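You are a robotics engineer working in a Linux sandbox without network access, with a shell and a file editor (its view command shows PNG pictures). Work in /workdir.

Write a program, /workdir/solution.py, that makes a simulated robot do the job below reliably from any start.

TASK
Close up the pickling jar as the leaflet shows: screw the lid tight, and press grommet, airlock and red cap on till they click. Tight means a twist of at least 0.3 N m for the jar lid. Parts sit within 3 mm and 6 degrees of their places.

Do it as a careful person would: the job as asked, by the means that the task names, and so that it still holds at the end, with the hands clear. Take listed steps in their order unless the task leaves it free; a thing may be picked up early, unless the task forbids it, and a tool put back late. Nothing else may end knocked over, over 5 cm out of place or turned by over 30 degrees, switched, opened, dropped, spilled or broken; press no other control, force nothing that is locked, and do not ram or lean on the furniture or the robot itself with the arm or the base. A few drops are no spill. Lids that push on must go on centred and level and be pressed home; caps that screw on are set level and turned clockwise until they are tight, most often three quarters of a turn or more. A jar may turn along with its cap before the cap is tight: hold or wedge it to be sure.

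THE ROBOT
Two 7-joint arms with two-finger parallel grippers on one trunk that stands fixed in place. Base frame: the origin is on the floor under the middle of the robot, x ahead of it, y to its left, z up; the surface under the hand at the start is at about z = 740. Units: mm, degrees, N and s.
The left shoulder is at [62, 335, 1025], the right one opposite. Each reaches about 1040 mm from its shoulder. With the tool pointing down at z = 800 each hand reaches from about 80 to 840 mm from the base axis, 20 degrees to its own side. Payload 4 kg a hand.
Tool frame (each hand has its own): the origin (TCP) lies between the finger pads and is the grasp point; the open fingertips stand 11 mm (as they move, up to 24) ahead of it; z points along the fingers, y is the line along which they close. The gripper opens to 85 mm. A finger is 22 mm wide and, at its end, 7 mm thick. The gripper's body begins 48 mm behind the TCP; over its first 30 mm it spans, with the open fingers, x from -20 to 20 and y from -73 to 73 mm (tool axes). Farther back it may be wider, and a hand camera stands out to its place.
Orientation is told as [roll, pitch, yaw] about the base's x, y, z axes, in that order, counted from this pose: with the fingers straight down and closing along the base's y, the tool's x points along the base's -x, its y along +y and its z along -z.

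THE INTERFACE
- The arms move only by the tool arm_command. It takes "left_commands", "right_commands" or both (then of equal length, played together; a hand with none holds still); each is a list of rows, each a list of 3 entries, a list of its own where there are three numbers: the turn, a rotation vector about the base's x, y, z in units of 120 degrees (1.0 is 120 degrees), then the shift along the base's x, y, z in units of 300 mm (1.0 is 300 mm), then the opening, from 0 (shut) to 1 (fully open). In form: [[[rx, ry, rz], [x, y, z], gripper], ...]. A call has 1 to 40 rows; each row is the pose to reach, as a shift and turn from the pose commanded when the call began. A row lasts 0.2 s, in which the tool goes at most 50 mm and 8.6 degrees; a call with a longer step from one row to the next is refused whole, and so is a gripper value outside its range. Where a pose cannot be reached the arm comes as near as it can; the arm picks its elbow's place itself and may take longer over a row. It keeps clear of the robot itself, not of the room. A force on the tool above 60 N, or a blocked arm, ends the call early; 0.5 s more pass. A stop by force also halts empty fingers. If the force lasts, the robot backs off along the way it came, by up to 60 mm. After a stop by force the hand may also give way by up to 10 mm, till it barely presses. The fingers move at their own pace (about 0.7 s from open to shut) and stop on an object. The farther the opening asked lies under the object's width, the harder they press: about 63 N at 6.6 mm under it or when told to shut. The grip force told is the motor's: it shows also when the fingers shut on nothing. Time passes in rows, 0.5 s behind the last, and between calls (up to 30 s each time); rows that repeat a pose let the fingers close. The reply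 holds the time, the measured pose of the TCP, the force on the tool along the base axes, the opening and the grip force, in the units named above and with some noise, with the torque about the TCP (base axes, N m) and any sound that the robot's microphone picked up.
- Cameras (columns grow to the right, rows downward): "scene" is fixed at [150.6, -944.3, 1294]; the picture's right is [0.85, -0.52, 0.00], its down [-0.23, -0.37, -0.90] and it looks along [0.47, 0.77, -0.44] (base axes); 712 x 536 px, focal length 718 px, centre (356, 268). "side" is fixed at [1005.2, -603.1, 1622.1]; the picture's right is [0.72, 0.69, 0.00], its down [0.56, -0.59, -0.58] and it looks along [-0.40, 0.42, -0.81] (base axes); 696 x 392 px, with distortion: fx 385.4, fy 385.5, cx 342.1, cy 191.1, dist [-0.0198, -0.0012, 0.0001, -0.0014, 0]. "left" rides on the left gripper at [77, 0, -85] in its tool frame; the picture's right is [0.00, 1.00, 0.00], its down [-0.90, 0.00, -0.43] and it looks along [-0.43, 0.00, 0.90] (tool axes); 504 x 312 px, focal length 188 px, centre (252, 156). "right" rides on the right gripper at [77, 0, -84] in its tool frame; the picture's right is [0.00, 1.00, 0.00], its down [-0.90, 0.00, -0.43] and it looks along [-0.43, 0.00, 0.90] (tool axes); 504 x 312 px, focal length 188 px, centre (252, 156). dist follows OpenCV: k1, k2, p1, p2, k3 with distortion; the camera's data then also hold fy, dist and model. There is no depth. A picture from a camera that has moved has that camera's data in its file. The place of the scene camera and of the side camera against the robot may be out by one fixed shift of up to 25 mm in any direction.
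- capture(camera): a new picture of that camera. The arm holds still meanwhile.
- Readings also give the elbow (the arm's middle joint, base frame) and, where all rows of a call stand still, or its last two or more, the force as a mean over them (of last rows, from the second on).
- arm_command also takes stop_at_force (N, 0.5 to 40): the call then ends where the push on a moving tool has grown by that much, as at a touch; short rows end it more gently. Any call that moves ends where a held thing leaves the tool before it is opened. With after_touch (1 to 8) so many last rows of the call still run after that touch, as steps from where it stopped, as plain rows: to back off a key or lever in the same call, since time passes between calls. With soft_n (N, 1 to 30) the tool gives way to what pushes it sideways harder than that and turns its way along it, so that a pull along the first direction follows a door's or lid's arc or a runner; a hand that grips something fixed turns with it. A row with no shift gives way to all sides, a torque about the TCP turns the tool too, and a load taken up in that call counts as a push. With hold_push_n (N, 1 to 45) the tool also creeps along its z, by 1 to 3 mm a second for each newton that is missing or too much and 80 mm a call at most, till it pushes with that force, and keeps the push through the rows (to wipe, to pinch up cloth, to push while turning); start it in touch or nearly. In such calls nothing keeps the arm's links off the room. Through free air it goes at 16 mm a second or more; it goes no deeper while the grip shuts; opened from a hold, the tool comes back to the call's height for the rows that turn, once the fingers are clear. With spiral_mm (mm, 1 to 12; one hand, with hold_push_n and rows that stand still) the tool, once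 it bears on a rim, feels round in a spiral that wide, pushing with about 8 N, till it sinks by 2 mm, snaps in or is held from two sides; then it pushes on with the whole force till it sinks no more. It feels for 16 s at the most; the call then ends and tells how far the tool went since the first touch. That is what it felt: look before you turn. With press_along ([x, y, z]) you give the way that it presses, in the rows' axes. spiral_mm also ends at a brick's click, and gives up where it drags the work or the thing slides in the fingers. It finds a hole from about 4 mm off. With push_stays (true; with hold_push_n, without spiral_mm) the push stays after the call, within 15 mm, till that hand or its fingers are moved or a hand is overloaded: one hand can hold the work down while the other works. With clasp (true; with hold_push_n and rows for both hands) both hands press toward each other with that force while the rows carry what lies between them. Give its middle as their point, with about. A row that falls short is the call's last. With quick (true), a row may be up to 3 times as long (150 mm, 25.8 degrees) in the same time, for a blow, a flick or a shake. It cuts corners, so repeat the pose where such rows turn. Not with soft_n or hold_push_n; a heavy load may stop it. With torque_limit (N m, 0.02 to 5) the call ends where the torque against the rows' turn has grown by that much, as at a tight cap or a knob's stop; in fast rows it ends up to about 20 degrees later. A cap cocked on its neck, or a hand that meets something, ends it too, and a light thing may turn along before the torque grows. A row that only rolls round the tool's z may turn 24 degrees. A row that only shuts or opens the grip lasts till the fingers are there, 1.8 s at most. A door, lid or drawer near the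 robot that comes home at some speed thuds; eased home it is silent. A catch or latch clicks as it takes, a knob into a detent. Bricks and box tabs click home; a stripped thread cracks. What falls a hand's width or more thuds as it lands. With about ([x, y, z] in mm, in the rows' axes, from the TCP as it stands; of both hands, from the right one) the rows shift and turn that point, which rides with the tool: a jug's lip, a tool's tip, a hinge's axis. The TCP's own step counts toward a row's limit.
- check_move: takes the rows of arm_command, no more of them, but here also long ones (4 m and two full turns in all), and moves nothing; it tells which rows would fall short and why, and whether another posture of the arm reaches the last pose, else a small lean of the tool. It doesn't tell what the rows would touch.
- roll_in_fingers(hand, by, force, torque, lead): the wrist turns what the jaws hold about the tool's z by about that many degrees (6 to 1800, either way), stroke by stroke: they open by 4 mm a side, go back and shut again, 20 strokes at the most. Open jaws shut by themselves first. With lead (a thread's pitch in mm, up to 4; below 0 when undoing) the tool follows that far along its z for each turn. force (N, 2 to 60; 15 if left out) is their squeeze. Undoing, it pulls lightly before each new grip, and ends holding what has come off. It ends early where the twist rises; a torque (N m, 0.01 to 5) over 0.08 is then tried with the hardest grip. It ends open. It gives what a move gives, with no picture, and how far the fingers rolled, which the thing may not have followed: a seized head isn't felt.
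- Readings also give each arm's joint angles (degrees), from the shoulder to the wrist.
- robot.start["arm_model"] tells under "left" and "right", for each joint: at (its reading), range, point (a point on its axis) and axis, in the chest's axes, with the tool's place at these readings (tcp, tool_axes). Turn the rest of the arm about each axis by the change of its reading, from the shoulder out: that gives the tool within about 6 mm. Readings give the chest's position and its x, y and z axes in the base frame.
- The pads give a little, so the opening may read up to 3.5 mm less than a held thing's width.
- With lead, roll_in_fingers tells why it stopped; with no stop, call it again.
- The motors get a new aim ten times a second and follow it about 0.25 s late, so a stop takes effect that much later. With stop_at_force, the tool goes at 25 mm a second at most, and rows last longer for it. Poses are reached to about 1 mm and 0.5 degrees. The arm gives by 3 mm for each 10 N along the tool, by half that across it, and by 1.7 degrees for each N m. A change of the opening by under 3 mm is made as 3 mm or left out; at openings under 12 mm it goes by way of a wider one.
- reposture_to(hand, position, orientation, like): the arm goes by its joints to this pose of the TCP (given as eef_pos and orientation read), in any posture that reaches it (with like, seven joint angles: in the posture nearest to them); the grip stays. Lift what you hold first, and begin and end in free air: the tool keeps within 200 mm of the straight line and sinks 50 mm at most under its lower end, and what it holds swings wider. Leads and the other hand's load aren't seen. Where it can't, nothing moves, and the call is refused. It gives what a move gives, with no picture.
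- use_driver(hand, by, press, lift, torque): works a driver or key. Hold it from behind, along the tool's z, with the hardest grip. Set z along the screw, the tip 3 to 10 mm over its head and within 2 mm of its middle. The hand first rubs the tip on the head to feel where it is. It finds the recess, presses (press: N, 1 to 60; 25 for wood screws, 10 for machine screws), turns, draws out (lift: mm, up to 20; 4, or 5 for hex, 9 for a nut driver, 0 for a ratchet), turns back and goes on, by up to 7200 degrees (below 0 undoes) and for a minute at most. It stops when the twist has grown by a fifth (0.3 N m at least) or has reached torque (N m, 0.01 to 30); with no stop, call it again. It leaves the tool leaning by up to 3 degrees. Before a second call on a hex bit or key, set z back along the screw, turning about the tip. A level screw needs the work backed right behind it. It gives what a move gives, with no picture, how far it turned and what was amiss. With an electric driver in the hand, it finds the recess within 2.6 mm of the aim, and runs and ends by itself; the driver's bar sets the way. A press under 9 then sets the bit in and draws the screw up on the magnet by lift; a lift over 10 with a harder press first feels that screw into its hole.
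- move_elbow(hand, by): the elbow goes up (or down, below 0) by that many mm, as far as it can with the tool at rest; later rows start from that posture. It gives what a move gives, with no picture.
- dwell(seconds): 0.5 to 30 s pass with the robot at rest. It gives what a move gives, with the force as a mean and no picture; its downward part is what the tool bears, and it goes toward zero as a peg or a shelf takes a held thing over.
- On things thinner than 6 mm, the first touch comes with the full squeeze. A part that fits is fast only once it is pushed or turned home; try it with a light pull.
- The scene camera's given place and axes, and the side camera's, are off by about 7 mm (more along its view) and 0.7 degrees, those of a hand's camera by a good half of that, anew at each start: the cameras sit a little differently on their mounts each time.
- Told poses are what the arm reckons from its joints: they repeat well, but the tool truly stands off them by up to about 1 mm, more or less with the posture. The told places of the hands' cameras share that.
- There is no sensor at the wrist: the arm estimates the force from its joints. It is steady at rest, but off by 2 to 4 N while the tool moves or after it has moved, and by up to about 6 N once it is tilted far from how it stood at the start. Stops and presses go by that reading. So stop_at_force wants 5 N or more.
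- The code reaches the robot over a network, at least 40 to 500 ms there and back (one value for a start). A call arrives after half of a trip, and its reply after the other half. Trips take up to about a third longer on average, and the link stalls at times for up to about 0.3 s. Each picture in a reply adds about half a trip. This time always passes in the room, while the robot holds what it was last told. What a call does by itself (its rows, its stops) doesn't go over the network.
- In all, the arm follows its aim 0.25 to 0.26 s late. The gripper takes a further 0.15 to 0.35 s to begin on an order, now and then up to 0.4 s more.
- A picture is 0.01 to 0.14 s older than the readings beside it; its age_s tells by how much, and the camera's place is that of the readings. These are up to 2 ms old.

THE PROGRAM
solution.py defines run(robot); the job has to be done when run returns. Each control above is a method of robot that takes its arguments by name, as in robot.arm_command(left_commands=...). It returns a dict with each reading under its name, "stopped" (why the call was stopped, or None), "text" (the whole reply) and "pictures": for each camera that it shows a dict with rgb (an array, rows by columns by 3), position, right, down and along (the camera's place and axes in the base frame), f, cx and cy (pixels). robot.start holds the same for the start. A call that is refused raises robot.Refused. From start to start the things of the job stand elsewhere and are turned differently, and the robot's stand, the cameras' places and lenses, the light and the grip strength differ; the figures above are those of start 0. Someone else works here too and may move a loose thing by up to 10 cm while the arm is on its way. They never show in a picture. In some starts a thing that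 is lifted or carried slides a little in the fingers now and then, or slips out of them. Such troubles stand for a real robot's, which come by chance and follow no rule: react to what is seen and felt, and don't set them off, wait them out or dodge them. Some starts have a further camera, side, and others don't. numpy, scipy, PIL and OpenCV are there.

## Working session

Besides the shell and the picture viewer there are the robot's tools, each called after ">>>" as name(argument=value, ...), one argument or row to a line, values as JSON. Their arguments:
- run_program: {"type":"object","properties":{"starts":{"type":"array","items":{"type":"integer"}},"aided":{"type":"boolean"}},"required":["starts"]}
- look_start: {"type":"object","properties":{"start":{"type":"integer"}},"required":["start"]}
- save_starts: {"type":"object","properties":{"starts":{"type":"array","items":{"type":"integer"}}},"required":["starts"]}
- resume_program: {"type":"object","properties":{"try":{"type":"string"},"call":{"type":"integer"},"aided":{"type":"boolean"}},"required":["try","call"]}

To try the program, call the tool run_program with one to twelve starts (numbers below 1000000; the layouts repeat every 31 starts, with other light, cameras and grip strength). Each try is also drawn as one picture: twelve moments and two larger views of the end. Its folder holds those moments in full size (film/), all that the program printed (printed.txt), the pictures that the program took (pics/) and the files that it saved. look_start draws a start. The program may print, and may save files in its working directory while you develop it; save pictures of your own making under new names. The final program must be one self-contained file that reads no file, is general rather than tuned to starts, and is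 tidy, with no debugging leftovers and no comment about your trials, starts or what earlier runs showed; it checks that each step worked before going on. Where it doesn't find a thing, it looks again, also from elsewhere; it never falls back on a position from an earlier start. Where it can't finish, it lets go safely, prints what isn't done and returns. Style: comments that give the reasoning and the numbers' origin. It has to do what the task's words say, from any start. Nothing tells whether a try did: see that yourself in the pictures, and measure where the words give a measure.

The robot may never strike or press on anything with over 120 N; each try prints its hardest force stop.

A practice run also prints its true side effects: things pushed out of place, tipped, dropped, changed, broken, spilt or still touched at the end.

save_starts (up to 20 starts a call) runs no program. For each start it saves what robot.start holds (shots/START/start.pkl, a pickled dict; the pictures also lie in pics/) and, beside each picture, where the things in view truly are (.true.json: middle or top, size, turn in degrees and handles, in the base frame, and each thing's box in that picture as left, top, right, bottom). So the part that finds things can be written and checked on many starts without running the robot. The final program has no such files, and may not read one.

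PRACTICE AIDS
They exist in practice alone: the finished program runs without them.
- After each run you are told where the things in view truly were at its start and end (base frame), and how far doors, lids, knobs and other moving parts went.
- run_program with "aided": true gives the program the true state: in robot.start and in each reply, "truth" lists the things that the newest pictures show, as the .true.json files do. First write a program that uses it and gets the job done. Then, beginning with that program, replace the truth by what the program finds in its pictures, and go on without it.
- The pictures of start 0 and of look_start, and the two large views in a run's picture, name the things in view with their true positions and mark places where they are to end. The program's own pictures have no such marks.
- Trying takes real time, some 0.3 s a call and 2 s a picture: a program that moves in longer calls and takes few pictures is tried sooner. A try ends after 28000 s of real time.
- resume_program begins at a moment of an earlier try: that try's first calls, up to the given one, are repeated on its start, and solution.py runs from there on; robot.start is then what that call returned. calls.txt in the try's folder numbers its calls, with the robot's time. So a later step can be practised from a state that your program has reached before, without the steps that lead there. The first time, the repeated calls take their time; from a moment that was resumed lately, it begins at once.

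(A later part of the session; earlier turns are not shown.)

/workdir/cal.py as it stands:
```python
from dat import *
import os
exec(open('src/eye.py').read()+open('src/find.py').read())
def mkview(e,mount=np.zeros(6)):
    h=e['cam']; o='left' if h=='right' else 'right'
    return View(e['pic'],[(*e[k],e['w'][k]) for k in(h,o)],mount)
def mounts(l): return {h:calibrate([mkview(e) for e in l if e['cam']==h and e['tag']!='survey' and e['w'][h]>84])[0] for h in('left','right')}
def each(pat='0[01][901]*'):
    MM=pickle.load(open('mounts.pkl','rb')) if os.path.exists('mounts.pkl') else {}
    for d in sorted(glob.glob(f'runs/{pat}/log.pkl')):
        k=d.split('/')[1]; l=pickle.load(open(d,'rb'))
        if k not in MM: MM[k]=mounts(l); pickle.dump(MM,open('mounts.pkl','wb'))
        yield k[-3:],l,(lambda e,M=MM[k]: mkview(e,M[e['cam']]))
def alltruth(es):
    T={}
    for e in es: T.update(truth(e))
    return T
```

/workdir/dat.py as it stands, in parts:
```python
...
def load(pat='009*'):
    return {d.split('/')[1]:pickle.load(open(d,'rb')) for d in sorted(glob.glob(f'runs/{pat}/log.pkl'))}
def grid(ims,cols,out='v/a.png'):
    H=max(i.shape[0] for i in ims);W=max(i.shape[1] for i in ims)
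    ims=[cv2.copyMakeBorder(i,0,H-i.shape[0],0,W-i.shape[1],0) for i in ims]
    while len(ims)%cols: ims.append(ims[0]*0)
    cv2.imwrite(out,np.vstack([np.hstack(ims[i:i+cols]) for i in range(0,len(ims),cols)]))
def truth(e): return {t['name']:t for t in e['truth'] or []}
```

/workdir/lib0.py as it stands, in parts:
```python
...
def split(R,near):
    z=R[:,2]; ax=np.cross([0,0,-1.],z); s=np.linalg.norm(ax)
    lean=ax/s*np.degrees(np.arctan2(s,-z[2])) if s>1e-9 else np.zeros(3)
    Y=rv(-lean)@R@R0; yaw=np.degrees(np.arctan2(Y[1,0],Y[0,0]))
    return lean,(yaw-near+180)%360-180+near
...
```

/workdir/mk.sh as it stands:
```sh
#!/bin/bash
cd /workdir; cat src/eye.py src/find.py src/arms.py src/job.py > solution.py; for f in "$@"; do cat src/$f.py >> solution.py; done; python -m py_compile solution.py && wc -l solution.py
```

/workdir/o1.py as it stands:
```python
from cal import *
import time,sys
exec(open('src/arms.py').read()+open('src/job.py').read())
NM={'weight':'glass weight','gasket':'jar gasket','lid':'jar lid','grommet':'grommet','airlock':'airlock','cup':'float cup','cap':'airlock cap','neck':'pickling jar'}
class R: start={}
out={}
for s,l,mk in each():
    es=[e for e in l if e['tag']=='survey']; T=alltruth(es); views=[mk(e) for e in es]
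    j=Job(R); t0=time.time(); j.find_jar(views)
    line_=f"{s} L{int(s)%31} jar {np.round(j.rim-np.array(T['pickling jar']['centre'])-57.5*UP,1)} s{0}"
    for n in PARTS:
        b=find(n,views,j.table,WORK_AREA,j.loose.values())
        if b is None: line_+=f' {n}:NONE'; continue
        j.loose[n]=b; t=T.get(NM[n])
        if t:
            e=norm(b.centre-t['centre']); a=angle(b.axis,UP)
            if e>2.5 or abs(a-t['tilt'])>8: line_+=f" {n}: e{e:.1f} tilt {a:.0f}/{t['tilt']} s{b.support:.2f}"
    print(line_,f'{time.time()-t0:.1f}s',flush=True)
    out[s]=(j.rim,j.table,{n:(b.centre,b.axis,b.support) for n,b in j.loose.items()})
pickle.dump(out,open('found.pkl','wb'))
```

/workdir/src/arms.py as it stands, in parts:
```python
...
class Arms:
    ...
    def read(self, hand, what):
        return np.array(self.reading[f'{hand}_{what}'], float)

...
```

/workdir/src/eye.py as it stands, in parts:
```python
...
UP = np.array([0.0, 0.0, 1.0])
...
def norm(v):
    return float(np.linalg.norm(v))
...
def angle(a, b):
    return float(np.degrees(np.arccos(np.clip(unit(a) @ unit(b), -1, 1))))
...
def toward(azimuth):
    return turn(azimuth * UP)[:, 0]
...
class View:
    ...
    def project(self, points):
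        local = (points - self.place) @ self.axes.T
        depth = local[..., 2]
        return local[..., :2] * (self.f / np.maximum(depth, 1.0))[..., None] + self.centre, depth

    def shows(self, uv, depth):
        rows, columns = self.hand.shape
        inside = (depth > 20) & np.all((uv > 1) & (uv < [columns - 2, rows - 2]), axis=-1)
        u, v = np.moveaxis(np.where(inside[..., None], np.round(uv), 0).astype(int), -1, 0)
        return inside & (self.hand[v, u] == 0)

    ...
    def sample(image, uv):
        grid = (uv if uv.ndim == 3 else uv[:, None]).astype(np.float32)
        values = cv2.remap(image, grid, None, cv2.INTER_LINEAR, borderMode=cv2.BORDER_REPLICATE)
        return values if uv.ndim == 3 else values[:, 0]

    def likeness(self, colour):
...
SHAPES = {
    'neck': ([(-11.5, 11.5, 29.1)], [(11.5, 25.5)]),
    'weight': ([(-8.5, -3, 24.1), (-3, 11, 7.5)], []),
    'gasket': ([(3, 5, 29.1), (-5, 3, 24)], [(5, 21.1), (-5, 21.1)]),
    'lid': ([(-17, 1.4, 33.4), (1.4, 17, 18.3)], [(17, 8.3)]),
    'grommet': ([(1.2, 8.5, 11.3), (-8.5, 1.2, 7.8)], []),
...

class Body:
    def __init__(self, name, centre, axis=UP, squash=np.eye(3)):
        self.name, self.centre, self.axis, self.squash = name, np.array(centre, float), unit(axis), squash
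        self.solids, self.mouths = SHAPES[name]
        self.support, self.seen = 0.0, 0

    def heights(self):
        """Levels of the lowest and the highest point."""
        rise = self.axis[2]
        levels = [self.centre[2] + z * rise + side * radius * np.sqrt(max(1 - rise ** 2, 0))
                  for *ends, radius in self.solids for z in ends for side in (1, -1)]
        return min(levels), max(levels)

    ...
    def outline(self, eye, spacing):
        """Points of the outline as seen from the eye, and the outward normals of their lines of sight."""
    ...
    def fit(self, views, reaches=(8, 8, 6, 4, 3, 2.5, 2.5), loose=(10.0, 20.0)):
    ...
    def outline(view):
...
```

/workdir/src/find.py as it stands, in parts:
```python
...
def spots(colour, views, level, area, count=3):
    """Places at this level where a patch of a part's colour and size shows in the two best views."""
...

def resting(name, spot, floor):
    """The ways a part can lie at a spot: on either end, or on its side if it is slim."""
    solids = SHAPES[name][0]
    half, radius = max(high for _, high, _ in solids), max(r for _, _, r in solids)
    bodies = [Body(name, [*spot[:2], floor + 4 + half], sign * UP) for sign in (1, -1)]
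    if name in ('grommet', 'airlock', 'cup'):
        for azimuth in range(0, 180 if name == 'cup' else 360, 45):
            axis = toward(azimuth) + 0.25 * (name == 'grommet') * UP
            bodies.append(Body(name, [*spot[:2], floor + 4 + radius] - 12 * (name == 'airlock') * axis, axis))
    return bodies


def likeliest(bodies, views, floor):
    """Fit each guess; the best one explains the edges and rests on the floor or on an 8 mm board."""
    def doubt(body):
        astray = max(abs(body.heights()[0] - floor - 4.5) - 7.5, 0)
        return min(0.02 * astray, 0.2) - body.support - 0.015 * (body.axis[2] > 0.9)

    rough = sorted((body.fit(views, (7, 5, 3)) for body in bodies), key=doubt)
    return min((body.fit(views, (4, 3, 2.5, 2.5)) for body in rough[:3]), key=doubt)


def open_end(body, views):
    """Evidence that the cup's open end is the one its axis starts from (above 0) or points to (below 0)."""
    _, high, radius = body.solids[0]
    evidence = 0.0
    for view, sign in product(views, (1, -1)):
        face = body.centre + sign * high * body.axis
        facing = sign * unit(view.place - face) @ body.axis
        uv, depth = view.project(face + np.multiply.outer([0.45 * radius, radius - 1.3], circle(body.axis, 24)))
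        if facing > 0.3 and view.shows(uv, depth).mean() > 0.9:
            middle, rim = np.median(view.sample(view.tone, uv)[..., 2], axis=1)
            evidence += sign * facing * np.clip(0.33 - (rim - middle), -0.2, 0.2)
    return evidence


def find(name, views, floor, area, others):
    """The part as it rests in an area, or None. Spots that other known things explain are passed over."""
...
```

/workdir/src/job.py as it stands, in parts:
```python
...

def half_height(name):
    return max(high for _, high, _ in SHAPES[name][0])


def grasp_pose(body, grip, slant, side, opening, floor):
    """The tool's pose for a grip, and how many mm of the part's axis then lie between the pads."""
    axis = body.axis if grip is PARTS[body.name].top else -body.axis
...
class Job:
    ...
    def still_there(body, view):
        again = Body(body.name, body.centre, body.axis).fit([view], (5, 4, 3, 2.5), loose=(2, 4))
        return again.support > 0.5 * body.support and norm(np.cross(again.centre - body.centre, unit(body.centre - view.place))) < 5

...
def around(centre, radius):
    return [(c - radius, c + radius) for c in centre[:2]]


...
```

View /workdir/v/a.png

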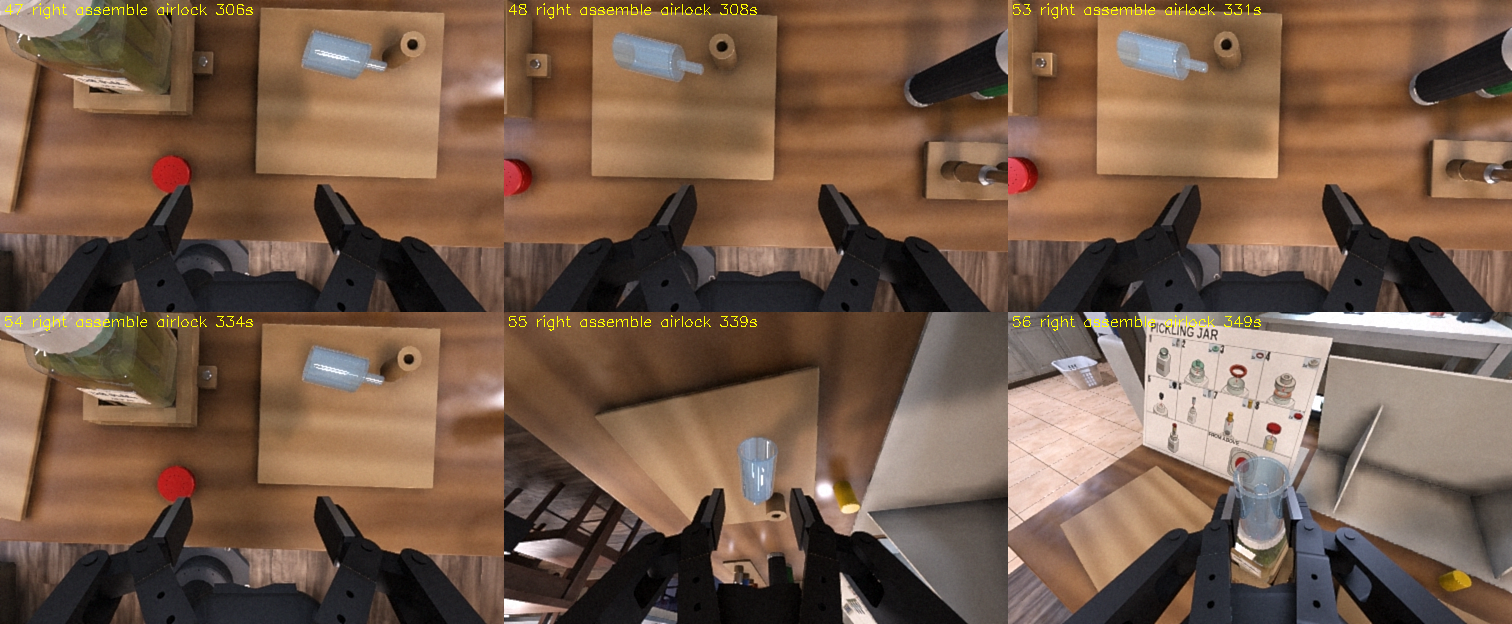

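```bash
cd /workdir && cat > lg.py <<'EOF'
from t1 import *
exec(open('src/arms.py').read()+open('src/job.py').read())
np.set_printoptions(suppress=True,precision=2,linewidth=200)
def log(run): return pickle.load(open(glob.glob(f'runs/{run}*/log.pkl')[0],'rb'))
def V(e):
    v=mkview(e,e['mount']); v.hiding=[Body(*h) for h in e['hiding']]; return v
def B(b): return 'None' if b is None else f"{b.name} {b.centre.round(1)} ax {b.axis.round(2)} s{b.support:.2f}/{b.seen}"
EOF
python - <<'EOF'
from lg import *
l=log('012_start2')
for idx in ([47],[48],[47,48],[53,54]):
    vs=[V(l[i]) for i in idx]; c=np.array([698,-316.6,764.5])
    print(idx,spots('airlock',vs,759,around(c,40)),B(find('airlock',vs,739,around(c,40),[])))
b=find('airlock',[V(l[53]),V(l[54])],739,around(c,40),[])
print(Job.still_there(b,V(l[48])))
vs=[V(l[i]) for i in (47,48)]
for x in resting('airlock',spots('airlock',vs,759,around(c,40))[0][0],739): print(B(x.fit(vs,(7,5,3))))
EOF
```

```text
[47] [(array([ 704. , -312.6,  759. ]), 0.8054183125495911)] airlock [ 699.5 -316.6  763.5] ax [0.18 0.98 0.02] s0.61/79
[48] [(array([ 700. , -318.6,  759. ]), 0.81541907787323)] airlock [ 697.3 -313.1  770.3] ax [-0.17 -0.98 -0.04] s0.31/76
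[47, 48] [(array([ 706. , -316.6,  759. ]), 0.7944331169128418)] airlock [ 704.  -292.8  764. ] ax [-0.2  -0.98 -0.03] s0.49/157
[53, 54] [(array([ 706. , -316.6,  759. ]), 0.797881007194519)] airlock [ 704.4 -292.4  763. ] ax [-0.24 -0.97  0.07] s0.39/139
True
airlock [ 707.4 -317.8  773.4] ax [-0.04  0.03  1.  ] s0.06/93
airlock [ 705.6 -315.7  786.4] ax [-0.11 -0.08 -0.99] s0.08/123
airlock [ 699.7 -318.3  763.4] ax [ 0.99 -0.1   0.12] s0.08/166
airlock [ 702.9 -318.8  758.1] ax [0.47 0.86 0.19] s0.12/158
airlock [ 706.9 -329.3  747.2] ax [-0.21  0.77  0.6 ] s0.17/119
airlock [ 716.4 -327.8  767.2] ax [-0.7   0.68 -0.21] s0.04/155
airlock [ 725.2 -319.9  763.7] ax [-1.    0.07 -0.05] s0.12/125
airlock [ 711.2 -297.2  765. ] ax [-0.38 -0.89 -0.24] s0.13/159
airlock [ 701.6 -303.2  764.3] ax [-0.26 -0.96  0.11] s0.25/154
airlock [ 696.2 -308.3  761.3] ax [ 0.69 -0.7   0.19] s0.04/160
```

```bash
cd /workdir && python - <<'EOF'
import re
s=open('src/find.py').read()
old=s[s.index('def resting'):s.index('def open_end')]
new='''def resting(name, spot, floor):
    """The ways a part can lie at a spot: on either end, or on its side if it is slim."""
    solids = SHAPES[name][0]
    half, (low, high, radius) = half_height(name), solids[0]
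    bodies = [Body(name, [*spot[:2], floor + 4 + half], sign * UP) for sign in (1, -1)]
    if name in ('grommet', 'airlock', 'cup'):
        for azimuth in range(0, 180 if name == 'cup' else 360, 30):
            axis = toward(azimuth) + 0.25 * (name == 'grommet') * UP
            bodies.append(Body(name, [*spot[:2], floor + 4 + radius] - (low + high) / 3 * axis, axis))
    return bodies


def likeliest(bodies, views, floor):
    """Fit each guess; the best one explains the edges and rests on the floor or on an 8 mm board."""
    def doubt(body):
        astray = max(abs(body.heights()[0] - floor - 4.5) - 7.5, 0)
        return min(0.02 * astray, 0.2) - body.support - 0.015 * (body.axis[2] > 0.9)

    rough = sorted((body.fit(views, (9, 7, 5, 3)) for body in bodies), key=doubt)[:3]
    fine = [body.fit(views, (7, 5, 3, 2.5)) for body in rough]
    best = min(fine, key=doubt)
    return min((body.fit(views, (5, 4, 3, 2.5, 2.5)) for body in (best, best.reversed())), key=doubt)


'''
s=s.replace(old,new)
open('src/find.py','w').write(s)
s=open('src/eye.py').read()
s=s.replace('''class Body:
''','''def half_height(name):
    return max(high for _, high, _ in SHAPES[name][0])


class Body:
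''').replace('''    def heights(self):''','''    def reversed(self):
        """The other way round, with its widest cylinder where it was."""
        low, high, _ = self.solids[0]
        return Body(self.name, self.centre + (low + high) * self.axis, -self.axis, self.squash)

    def heights(self):''')
open('src/eye.py','w').write(s)
s=open('src/job.py').read()
s=s.replace('''def half_height(name):
    return max(high for _, high, _ in SHAPES[name][0])


''','')
open('src/job.py','w').write(s)
EOF
cat > o2.py <<'EOF'
from lg import *
import time,sys
F=pickle.load(open('found.pkl','rb')); names=sys.argv[1].split(',')
for s,l,mk in each():
    o=''
    for n in names:
        es=[e for e in l if e['tag'].endswith(NM[n])]
        if not es: continue
        ts=[truth(e).get(NM[n]) for e in es]; t=ts[-1]
        es=[e for e,x in zip(es,ts) if x and t and norm(np.subtract(x['centre'],t['centre']))<2]
        if not es: continue
        vs=[mk(e) for e in es]; b=find(n,vs,F[s][1],around(t['centre'],40),[])
        if b is None: o+=f' {n}:NONE'; continue
        e=norm(b.centre-t['centre']); a=angle(b.axis,UP); r=b.reversed().fit(vs,(5,4,3,2.5,2.5))
        if e>2.5 or abs(a-t['tilt'])>8 or (n!='cup' and n!='cap' and b.support-r.support<.04): o+=f" {n}({len(vs)}): e{e:.1f} tilt {a:.0f}/{t['tilt']} s{b.support:.2f}/{r.support:.2f}"
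    if o: print(s,f'L{int(s)%31}',o,flush=True)
EOF
python o2.py weight,gasket,lid,airlock > /tmp/a & python o2.py grommet,cup,cap > /tmp/b; wait; cat /tmp/a /tmp/b
python - <<'EOF'
from lg import *
l=log('012_start2')
for idx in ([47],[48],[47,48],[53,54]):
    vs=[V(l[i]) for i in idx]; c=np.array([698,-316.6,764.5])
    print(idx,B(find('airlock',vs,739,around(c,40),[])))
EOF
```

```text
124 L0  weight(2): e1.2 tilt 20/16 s0.75/0.74 lid(2): e0.6 tilt 1/0 s0.75/0.76
125 L1  weight(2): e0.7 tilt 1/0 s0.80/0.80 lid(2): e1.3 tilt 7/8 s0.78/0.80
126 L2  weight(2): e0.8 tilt 3/0 s0.79/0.80 lid(2): e0.8 tilt 1/0 s0.71/0.74 airlock(2): e3.0 tilt 71/90 s0.35/0.28
127 L3  weight(2): e1.0 tilt 5/0 s0.73/0.73 lid(2): e0.5 tilt 1/0 s0.71/0.75
128 L4  weight(2): e0.5 tilt 19/16 s0.71/0.72 lid(2): e0.5 tilt 1/0 s0.78/0.81
129 L5  weight(2): e1.8 tilt 5/0 s0.81/0.79 lid(2): e0.5 tilt 1/0 s0.75/0.77
130 L6  weight(2): e1.5 tilt 6/0 s0.74/0.74 lid(2): e0.7 tilt 0/0 s0.74/0.75
131 L7  weight(2): e1.1 tilt 5/0 s0.72/0.73 lid(2): e1.0 tilt 7/8 s0.77/0.80
132 L8  weight(2): e1.3 tilt 6/0 s0.74/0.74 lid(2): e0.5 tilt 1/0 s0.78/0.79 airlock:NONE
133 L9  weight(2): e0.8 tilt 5/0 s0.77/0.75 lid(2): e1.1 tilt 7/8 s0.79/0.79
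134 L10  weight(2): e1.1 tilt 23/20 s0.75/0.76 lid(2): e3.2 tilt 1/0 s0.76/0.80
135 L11  weight(2): e1.0 tilt 13/14 s0.78/0.76 lid(2): e0.4 tilt 0/0 s0.77/0.81
136 L12  weight(2): e0.6 tilt 11/11 s0.73/0.73 lid(2): e0.6 tilt 1/0 s0.72/0.78
137 L13  weight(2): e1.3 tilt 3/0 s0.83/0.83 lid(2): e0.7 tilt 1/0 s0.82/0.85
138 L14  weight(2): e0.6 tilt 4/0 s0.78/0.77 lid(2): e0.5 tilt 8/9 s0.68/0.68
139 L15  weight(2): e1.0 tilt 12/13 s0.76/0.76 lid(2): e0.6 tilt 1/0 s0.85/0.87
140 L16  weight(2): e1.0 tilt 5/0 s0.75/0.74 lid(2): e1.0 tilt 0/0 s0.82/0.86
141 L17  weight(2): e1.6 tilt 6/0 s0.74/0.75 lid(2): e0.7 tilt 1/0 s0.83/0.85 airlock(2): e2.7 tilt 90/91 s0.50/0.41
142 L18  weight(2): e1.8 tilt 6/0 s0.79/0.79 lid(2): e2.0 tilt 8/9 s0.68/0.69
143 L19  weight(2): e0.6 tilt 3/0 s0.76/0.75 lid(2): e1.0 tilt 1/0 s0.74/0.79
144 L20  weight(2): e0.3 tilt 3/0 s0.74/0.74 lid(2): e0.4 tilt 9/9 s0.72/0.77
145 L21  weight(2): e1.8 tilt 5/0 s0.78/0.78 lid(2): e0.5 tilt 7/7 s0.76/0.79 airlock:NONE
146 L22  weight(2): e1.2 tilt 3/0 s0.82/0.82 lid(2): e0.8 tilt 10/10 s0.75/0.77
147 L23  weight(2): e1.4 tilt 3/0 s0.83/0.83 lid(2): e0.9 tilt 13/14 s0.63/0.60
148 L24  weight(2): e0.3 tilt 3/0 s0.74/0.74 lid(2): e0.2 tilt 0/0 s0.79/0.80
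149 L25  weight(2): e2.5 tilt 6/0 s0.78/0.77 lid(2): e1.6 tilt 0/0 s0.79/0.83
150 L26  weight(2): e0.4 tilt 2/0 s0.76/0.77 lid(2): e0.5 tilt 0/0 s0.71/0.74
151 L27  weight(2): e1.4 tilt 5/0 s0.74/0.74 lid(2): e0.2 tilt 1/0 s0.74/0.77
152 L28  weight(2): e1.3 tilt 5/0 s0.79/0.79 lid(2): e2.1 tilt 13/14 s0.64/0.62
153 L29  weight(2): e0.4 tilt 12/13 s0.79/0.79 lid(2): e0.5 tilt 0/0 s0.70/0.74
154 L30  weight(1): e2.2 tilt 5/0 s0.73/0.75 lid(2): e0.7 tilt 0/0 s0.80/0.83
124 L0  grommet(2): e1.7 tilt 6/0 s0.75/0.71
126 L2  grommet(2): e2.0 tilt 7/0 s0.71/0.70
127 L3  grommet(2): e1.1 tilt 5/0 s0.76/0.73
131 L7  grommet(2): e1.0 tilt 6/0 s0.73/0.70
132 L8  grommet(2): e1.3 tilt 5/0 s0.80/0.77
133 L9  grommet(2): e1.5 tilt 7/0 s0.70/0.68
134 L10  cap(2): e2.9 tilt 22/21 s0.77/0.76
135 L11  grommet(2): e1.0 tilt 4/0 s0.80/0.77
137 L13  grommet(2): e1.4 tilt 6/0 s0.76/0.74
138 L14  grommet(2): e0.6 tilt 5/0 s0.71/0.70
139 L15  grommet(2): e2.3 tilt 7/0 s0.65/0.61
140 L16  grommet(2): e1.1 tilt 9/0 s0.78/0.74
141 L17  grommet(2): e0.7 tilt 3/0 s0.74/0.70
145 L21  grommet(2): e1.1 tilt 172/180 s0.70/0.67
146 L22  grommet(2): e1.8 tilt 5/0 s0.71/0.69
147 L23  grommet(2): e0.8 tilt 173/180 s0.71/0.67
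149 L25  grommet(2): e1.4 tilt 3/0 s0.57/0.54
151 L27  grommet(2): e2.0 tilt 6/0 s0.69/0.67
153 L29  grommet(2): e1.7 tilt 5/0 s0.68/0.66
[47] airlock [ 699.4 -316.5  763.7] ax [0.19 0.98 0.02] s0.62/79
[48] airlock [ 696.8 -318.3  769. ] ax [ 0.24  0.97 -0.1 ] s0.67/76
[47, 48] airlock [ 699.3 -316.4  763.8] ax [0.2  0.98 0.  ] s0.61/159
[53, 54] airlock [ 699.  -316.5  764.2] ax [ 0.2   0.98 -0.  ] s0.62/156
```

```bash
cd /workdir && python - <<'EOF'
from lg import *
F=pickle.load(open('found.pkl','rb')); ims=[]
for s,l,mk in each():
    if s not in('126','132','145'): continue
    es=[e for e in l if e['tag'].endswith('airlock')]; vs=[mk(e) for e in es]; t=truth(es[-1])['airlock']
    print(s,[truth(e).get('airlock',{}).get('centre') for e in es],spots('airlock',vs,759,around(t['centre'],40)))
    for v in vs:
        ims+=[v.rgb[...,::-1].astype('u1'),cv2.cvtColor((v.likeness('airlock')*255).astype('u1'),cv2.COLOR_GRAY2BGR)]
grid([cv2.resize(i,None,fx=.75,fy=.75) for i in ims],4)
EOF
```

```text
126 [[699.0, -317.0, 765.0], [699.0, -317.0, 765.0]] [(array([ 697., -319.,  759.]), 0.8108222484588623)]
132 [[586.0, -223.0, 757.0], [586.0, -223.0, 757.0]] [(array([ 584., -229.,  759.]), 0.8017650842666626)]
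145 [[523.0, -307.0, 757.0], [523.0, -307.0, 757.0]] [(array([ 523., -311.,  759.]), 0.6912400722503662)]
```

View /workdir/v/a.png

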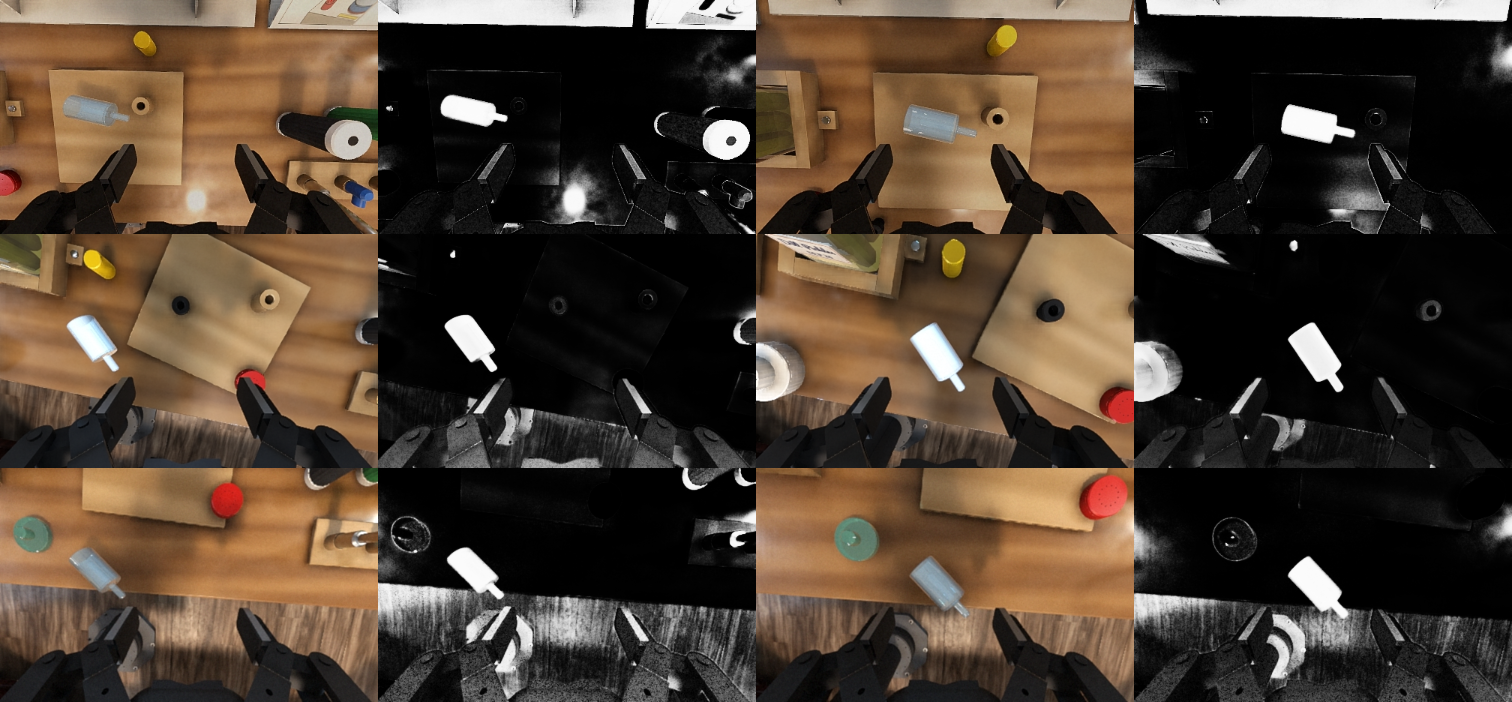

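```bash
cd /workdir && python - <<'EOF'
s=open('src/find.py').read()
old=s[s.index('def resting'):s.index('def open_end')]
new='''def resting(name, spot, floor):
    """The ways a part can lie at a spot: on either end, or on its side if it is slim."""
    low, high, radius = SHAPES[name][0][0]
    bodies = [Body(name, [*spot[:2], floor + 4 + half_height(name)], sign * UP) for sign in (1, -1)]
    if name in ('grommet', 'airlock', 'cup'):
        for azimuth in range(0, 180 if name == 'cup' else 360, 20):
            axis = toward(azimuth) + 0.25 * (name == 'grommet') * UP
            bodies.append(Body(name, [*spot[:2], floor + 4 + radius] - (low + high) / 3 * axis, axis))
    return bodies


def slide(body, views):
    """Shift a guess to where its outline best parts the body's colour from the rest; returns that contrast."""
    shifts = np.mgrid[-12:13:3, -12:13:3, -4:5:8].reshape(3, -1).T
    contrast = 0.0
    for view in views:
        points, normals = body.outline(view.place, 4)
        normals /= np.linalg.norm(normals, axis=1)[:, None]
        for side in (1, -1):
            uv, depth = view.project(points - 3 * side * normals + shifts[:, None])
            contrast += side * (view.sample(view.likeness(body.name), uv) * view.shows(uv, depth)).mean(1)
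    body.centre = body.centre + shifts[np.argmax(contrast)]
    return contrast.max()


def likeliest(bodies, views, floor):
    """Fit the best guesses; the right one explains the edges and rests on the floor or on an 8 mm board."""
    def doubt(body):
        astray = max(abs(body.heights()[0] - floor - 4.5) - 7.5, 0)
        return min(0.02 * astray, 0.2) - body.support - 0.015 * (body.axis[2] > 0.9)

    likely = bodies[:2] + sorted(bodies[2:], key=lambda body: -slide(body, views))[:3]
    for body in bodies[:2]:
        slide(body, views)
    best = min((body.fit(views, (7, 7, 5, 4, 3, 2.5)) for body in likely), key=doubt)
    return min((body.fit(views, (5, 4, 3, 2.5, 2.5)) for body in (best, best.reversed())), key=doubt)


'''
s=s.replace(old,new)
open('src/find.py','w').write(s)
EOF
sed -i "s/or (n!='cup' and n!='cap' and b.support-r.support<.04)/or (n in('gasket','airlock') and b.support-r.support<.06)/" o2.py
python o2.py weight,gasket,lid,airlock,grommet,cup,cap > /tmp/a & python o1.py > /tmp/b; wait; cat /tmp/a; sed 's/grommet: e[0-3].[0-9] tilt [12]\?[0-9]\/0 s0...//; s/[a-z]*: e[0-3].[0-9] tilt [0-9]\/0 s0...//g' /tmp/b | cut -c1-200 | grep ':'
```

```text
134 L10  lid(2): e3.2 tilt 1/0 s0.76/0.80 cap(2): e2.9 tilt 22/21 s0.77/0.77
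140 L16  grommet(2): e1.1 tilt 9/0 s0.78/0.74
141 L17  airlock(2): e2.7 tilt 90/91 s0.50/0.39
145 L21  grommet(2): e1.0 tilt 172/180 s0.70/0.68
149 L25  weight(2): e2.5 tilt 6/0 s0.78/0.77
151 L27  cap(2): e1.5 tilt 166/15 s0.57/0.56
127 L3 jar [ 0.6  0.1 -1.4] s0   cap: e1.8 tilt 16/0 s0.72 2.7s
130 L6 jar [ 1.1  0.3 -2.3] s0  gasket: e7.4 tilt 175/0 s0.39  cap: e0.8 tilt 176/0 s0.63 3.0s
131 L7 jar [-0.1  0.4 -1.1] s0  airlock: e2.9 tilt 93/90 s0.49 cap: e2.3 tilt 179/0 s0.74 2.5s
134 L10 jar [-0.5 -1.8 -2.4] s0  cap: e2.5 tilt 21/21 s0.64 2.9s
135 L11 jar [-0.2 -1.1 -1.4] s0 airlock: e3.2 tilt 94/91 s0.47 2.5s
138 L14 jar [-0.1 -0.7 -1.4] s0 weight: e12.7 tilt 179/0 s0.76 airlock: e3.3 tilt 95/91 s0.56 2.5s
139 L15 jar [ 0.1  1.6 -2.1] s0 weight: e2.7 tilt 11/13 s0.79   cap: e3.1 tilt 7/15 s0.63 2.8s
142 L18 jar [ 0.3  1.4 -1.8] s0  airlock: e3.0 tilt 97/90 s0.48 cap: e2.3 tilt 18/0 s0.43 2.5s
143 L19 jar [-0.6 -0.7 -2.3] s0    airlock: e3.9 tilt 89/90 s0.54   2.7s
146 L22 jar [-0.5  0.2 -1.6] s0  cap: e1.8 tilt 10/0 s0.44 2.8s
147 L23 jar [ 0.6 -0.7 -2.4] s0 grommet: e3.2 tilt 162/180 s0.69 2.6s
148 L24 jar [-0.3 -0.1 -1.4] s0 gasket: e5.4 tilt 9/0 s0.33  cap: e2.8 tilt 12/0 s0.57 3.0s
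151 L27 jar [-0.5 -0.7 -1.3] s0 cap: e2.7 tilt 16/15 s0.63 3.0s
152 L28 jar [-0.8 -0.9  1.3] s0  gasket: e4.7 tilt 3/0 s0.55 lid: e4.5 tilt 15/14 s0.45 grommet: e4.2 tilt 23/0 s0.37 airlock: e3.4 tilt 88/90 s0.41 cup: e5.0 tilt 7/0 s0.32 cap: e1.7 tilt 19/0 s0.68 
```

```bash
cd /workdir && awk '$1+0>=155 && $1+0<=232' runs/012_start2/dbg.txt | cut -c1-190; awk '$1+0>=363 && $1+0<=388' runs/012_start2/dbg.txt | sed 's/ q \[[^]]*\]//' | cut -c1-150 | awk 'NR%3==0'
```

```text
155s #88   . r 5 [690.1,-105.2,949.8] [0.0,12.1,-152.0] F [-1.3,0.5,-1.0] Tz -0.02 w 50.7 0.1 q [32,47,30,58,-27,69,24] 
155s #90 line_up gasket rim [700.0,-99.7,854.1] true [700.0, -99.0, 854.0] side [0.0,0.0,0.0] sup 0.00 0.00
155s #90 inspect True lid [699.5,-99.5,867.7] tilt 1.7 sup 0.52/203 ERR [-0.5,-0.5,-0.3] ttilt 0 off [-0.6,0.1,0.6]
155s #90 -- screw
157s #91   . l 6 [646.4,-6.9,850.0] [-3.1,85.0,116.9] F [-1.7,-1.4,2.5] Tz 0.21 w 85.1 0.1 q [-33,112,-84,102,-1,-11,113] 
163s #92   . r 23 [700.2,-100.1,932.4] [0.1,-0.2,-24.7] F [-2.5,0.8,-2.4] Tz -0.01 w 50.7 0.0 q [22,60,8,29,-7,91,138] 
163s #94 line_up lid rim [700.4,-100.0,854.1] true [700.0, -99.0, 868.0] side [0.3,0.1,0.2] sup 0.68 0.31
165s #95   . r 8 [699.4,-99.7,894.7] [-0.4,0.1,-24.7] F [-1.4,-0.4,-0.6] Tz 0.03 w 50.3 0.0 q [22,61,8,34,-6,86,138] 
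167s #96   . r 1 [699.9,-99.1,895.3] [-0.4,0.0,-24.7] F [-1.2,-0.1,-0.8] Tz 0.05 w 37.4 42.2 q [22,61,8,34,-6,86,138] 
171s #97   . r 15 [700.9,-100.8,893.8] [-0.1,0.1,-175.1] F [-0.8,0.2,0.7] Tz 0.05 w 37.4 41.9 q [28,62,33,35,-28,87,-5] 
174s #98   . r 12 [700.5,-100.7,892.3] [0.1,0.0,65.1] F [-0.9,1.9,1.9] Tz 0.05 w 36.3 40.5 q [31,64,48,35,-42,91,-121] 
175s #99   . r 1 [700.5,-100.6,891.3] [0.1,0.1,64.9] F [-1.7,2.1,-1.7] Tz 0.08 w 52.5 0.1 q [32,64,48,36,-42,90,-121] 
179s #100   . r 19 [700.4,-100.2,892.7] [0.1,-0.2,-143.7] F [-1.8,-0.8,-1.4] Tz 0.03 w 52.5 0.2 q [26,62,26,34,-22,87,24] 
183s #101   . r 16 [700.4,-99.9,892.5] [0.0,-0.2,-24.6] F [-1.9,0.0,-0.8] Tz -0.05 w 52.5 0.1 q [22,61,9,35,-8,85,139] 
184s #102   . r 1 [700.3,-99.8,892.1] [0.0,-0.1,-24.6] F [-1.9,-0.4,-0.9] Tz -0.02 w 52.5 0.1 q [22,61,9,35,-8,85,138] 
186s #103   . r 1 [700.0,-100.2,892.0] [0.2,0.4,-24.6] F [-3.3,-1.6,-1.2] Tz 0.03 w 38.1 42.7 q [22,61,9,34,-8,85,139] 
189s #104   . r 15 [701.0,-100.1,890.4] [0.3,-0.2,-174.8] F [-0.3,-0.3,-1.1] Tz -0.09 w 38.1 42.3 q [28,62,31,34,-26,88,-6] 
194s #105   . r 12 [700.1,-100.3,889.4] [0.0,-0.3,65.2] F [-4.1,-1.5,0.7] Tz -0.04 w 38.1 42.1 q [32,64,49,37,-43,90,-120] 
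195s #106   . r 1 [700.6,-99.3,889.4] [-0.1,-0.2,65.3] F [-2.9,0.2,-0.3] Tz 0.04 w 52.9 0.1 q [32,64,49,36,-43,90,-120] 
200s #107   . r 19 [700.3,-100.4,889.5] [0.0,0.0,-143.9] F [-2.3,1.5,-0.5] Tz 0.08 w 52.9 0.1 q [26,61,26,36,-23,86,24] 
203s #108   . r 16 [700.3,-100.0,889.7] [-0.2,-0.2,-24.9] F [-3.5,0.4,-1.6] Tz -0.08 w 52.9 0.0 q [22,61,9,35,-8,85,138] 
204s #109   . r 1 [700.9,-101.0,889.5] [0.0,0.3,-24.9] F [-3.0,0.7,-1.3] Tz 0.13 w 52.9 0.1 q [22,61,9,34,-8,85,138] 
207s #110   . r 1 [701.0,-100.7,888.4] [0.3,0.2,-24.9] F [-2.9,-0.5,-3.1] Tz 0.05 w 36.6 42.0 q [22,61,9,35,-8,84,138] 
210s #111   . r 15 [700.3,-99.8,887.3] [0.4,0.2,-174.7] F [-1.3,-0.3,-3.8] Tz 0.07 w 36.3 42.1 q [28,62,31,36,-27,86,-5] 
212s #112   . r 12 [700.1,-98.6,886.7] [0.0,0.1,139.6] F [-1.6,0.7,-1.3] Tz 0.01 w 36.6 42.9 q [30,63,39,36,-34,88,-48] {'stopped': 'stopped in row 6 (right hand): the torque grew by the amo
214s #113   . r 3 [699.7,-99.0,886.7] [0.0,0.2,141.7] F [-1.3,2.5,0.7] Tz -0.02 w 36.3 41.2 q [30,63,39,37,-34,87,-46] 
215s #114   . r 3 [699.5,-99.4,886.8] [-0.1,0.3,141.2] F [0.2,3.0,1.4] Tz 0.03 w 36.3 41.6 q [30,62,39,37,-34,87,-47] 
216s #115   . r 3 [699.6,-99.7,886.8] [0.0,0.3,140.7] F [0.1,2.9,1.2] Tz -0.08 w 36.3 42.2 q [30,63,39,37,-34,87,-47] 
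218s #116   . r 3 [699.4,-100.1,886.9] [-0.1,0.4,140.2] F [0.2,3.3,1.0] Tz -0.01 w 36.3 42.1 q [30,62,39,37,-34,87,-48] 
219s #117   . r 3 [699.5,-100.2,886.8] [0.1,0.4,139.5] F [-0.7,0.0,1.6] Tz 0.08 w 36.3 41.2 q [30,63,39,37,-34,87,-48] 
220s #118   . r 3 [699.4,-100.4,886.6] [0.1,0.5,139.0] F [-0.4,-0.3,2.0] Tz 0.1 w 36.3 41.1 q [30,63,39,37,-34,87,-49] 
221s #119   . r 3 [699.3,-100.4,886.6] [0.1,0.3,138.5] F [-1.7,-0.1,2.4] Tz 0.16 w 36.3 41.0 q [30,63,39,37,-34,87,-49] 
222s #120   . r 3 [699.2,-100.2,886.6] [0.1,0.3,137.6] F [-1.5,0.1,1.8] Tz 0.18 w 36.3 41.6 q [30,63,39,37,-34,87,-50] 
224s #121   . r 3 [699.2,-100.2,886.6] [0.1,0.3,137.5] F [-1.4,-0.4,1.7] Tz 0.26 w 36.3 41.6 q [30,63,39,37,-34,87,-50] 
225s #122   . r 3 [699.2,-99.9,886.6] [0.1,0.3,137.0] F [-1.4,-0.3,1.7] Tz 0.22 w 36.3 41.5 q [30,63,39,37,-34,87,-51] 
226s #123   . r 3 [699.4,-99.6,887.0] [0.1,0.3,136.2] F [-1.1,-0.1,1.6] Tz 0.3 w 36.3 41.1 q [30,63,40,37,-34,87,-52] 
227s #124   . r 3 [699.5,-99.4,887.0] [0.1,0.3,135.9] F [-0.6,0.2,1.5] Tz 0.53 w 36.3 41.3 q [30,63,40,37,-34,87,-52] 
228s #125   . r 3 [699.5,-99.4,887.0] [0.1,0.3,135.9] F [-1.5,0.5,2.0] Tz -0.02 w 36.3 41.9 q [30,63,40,37,-34,87,-52] 
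228s #125 tight True
230s #126   . r 1 [699.4,-99.8,885.7] [0.1,0.3,135.9] F [-2.6,0.3,-1.0] Tz 0.11 w 52.5 0.0 q [30,63,40,37,-34,87,-52] 
232s #127   . r 3 [699.7,-99.2,920.4] [0.1,0.3,135.9] F [-2.1,0.5,-1.9] Tz -0.05 w 52.5 0.0 q [29,62,39,31,-34,92,-54] 
232s #129 line_up lid rim [700.1,-100.0,854.1] true [700.0, -100.0, 860.0] side [0.0,0.2,0.1] sup 0.65 0.35
232s #129 inspect True lid [700.0,-100.1,859.4] tilt 1.6 sup 0.57/217 ERR [0.0,-0.1,-0.6] ttilt 0 off [-0.0,-0.1,0.3]
232s #129 ===== grommet
364s #209   . r 3 [687.0,-107.3,916.6] [0.3,70.7,-151.8] F [-4.3,1.3,3.5] Tz -0.16 w 32.6 42.9 
368s #212   . r 3 [686.9,-107.6,916.4] [0.4,71.0,-151.7] F [-4.6,1.5,7.9] Tz -0.18 w 32.6 43.2 
371s #215   . r 3 [687.3,-107.3,916.5] [0.2,70.6,-151.9] F [-6.3,1.1,10.5] Tz -0.2 w 32.6 42.7 
375s #218   . r 3 [687.2,-107.3,916.4] [-0.4,70.7,-152.4] F [-5.1,1.6,13.0] Tz -0.09 w 32.6 43.1 
378s #221   . r 3 [687.1,-107.1,916.2] [0.0,71.0,-152.0] F [-6.4,0.6,17.5] Tz 0.03 w 32.6 42.5 
382s #224   . r 3 [687.3,-106.8,916.2] [0.7,70.7,-151.4] F [-6.5,0.6,19.0] Tz -0.18 w 32.6 42.9 
385s #227   . r 3 [686.8,-107.3,915.1] [0.4,71.5,-151.7] F [-7.5,0.9,18.0] Tz -0.31 w 32.6 42.6 
388s #229   . r 5 [649.5,-127.6,939.1] [0.5,70.9,-151.6] F [-3.9,1.9,-1.1] Tz -0.29 w 45.1 0.0 
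388s #231 ===== cup
```

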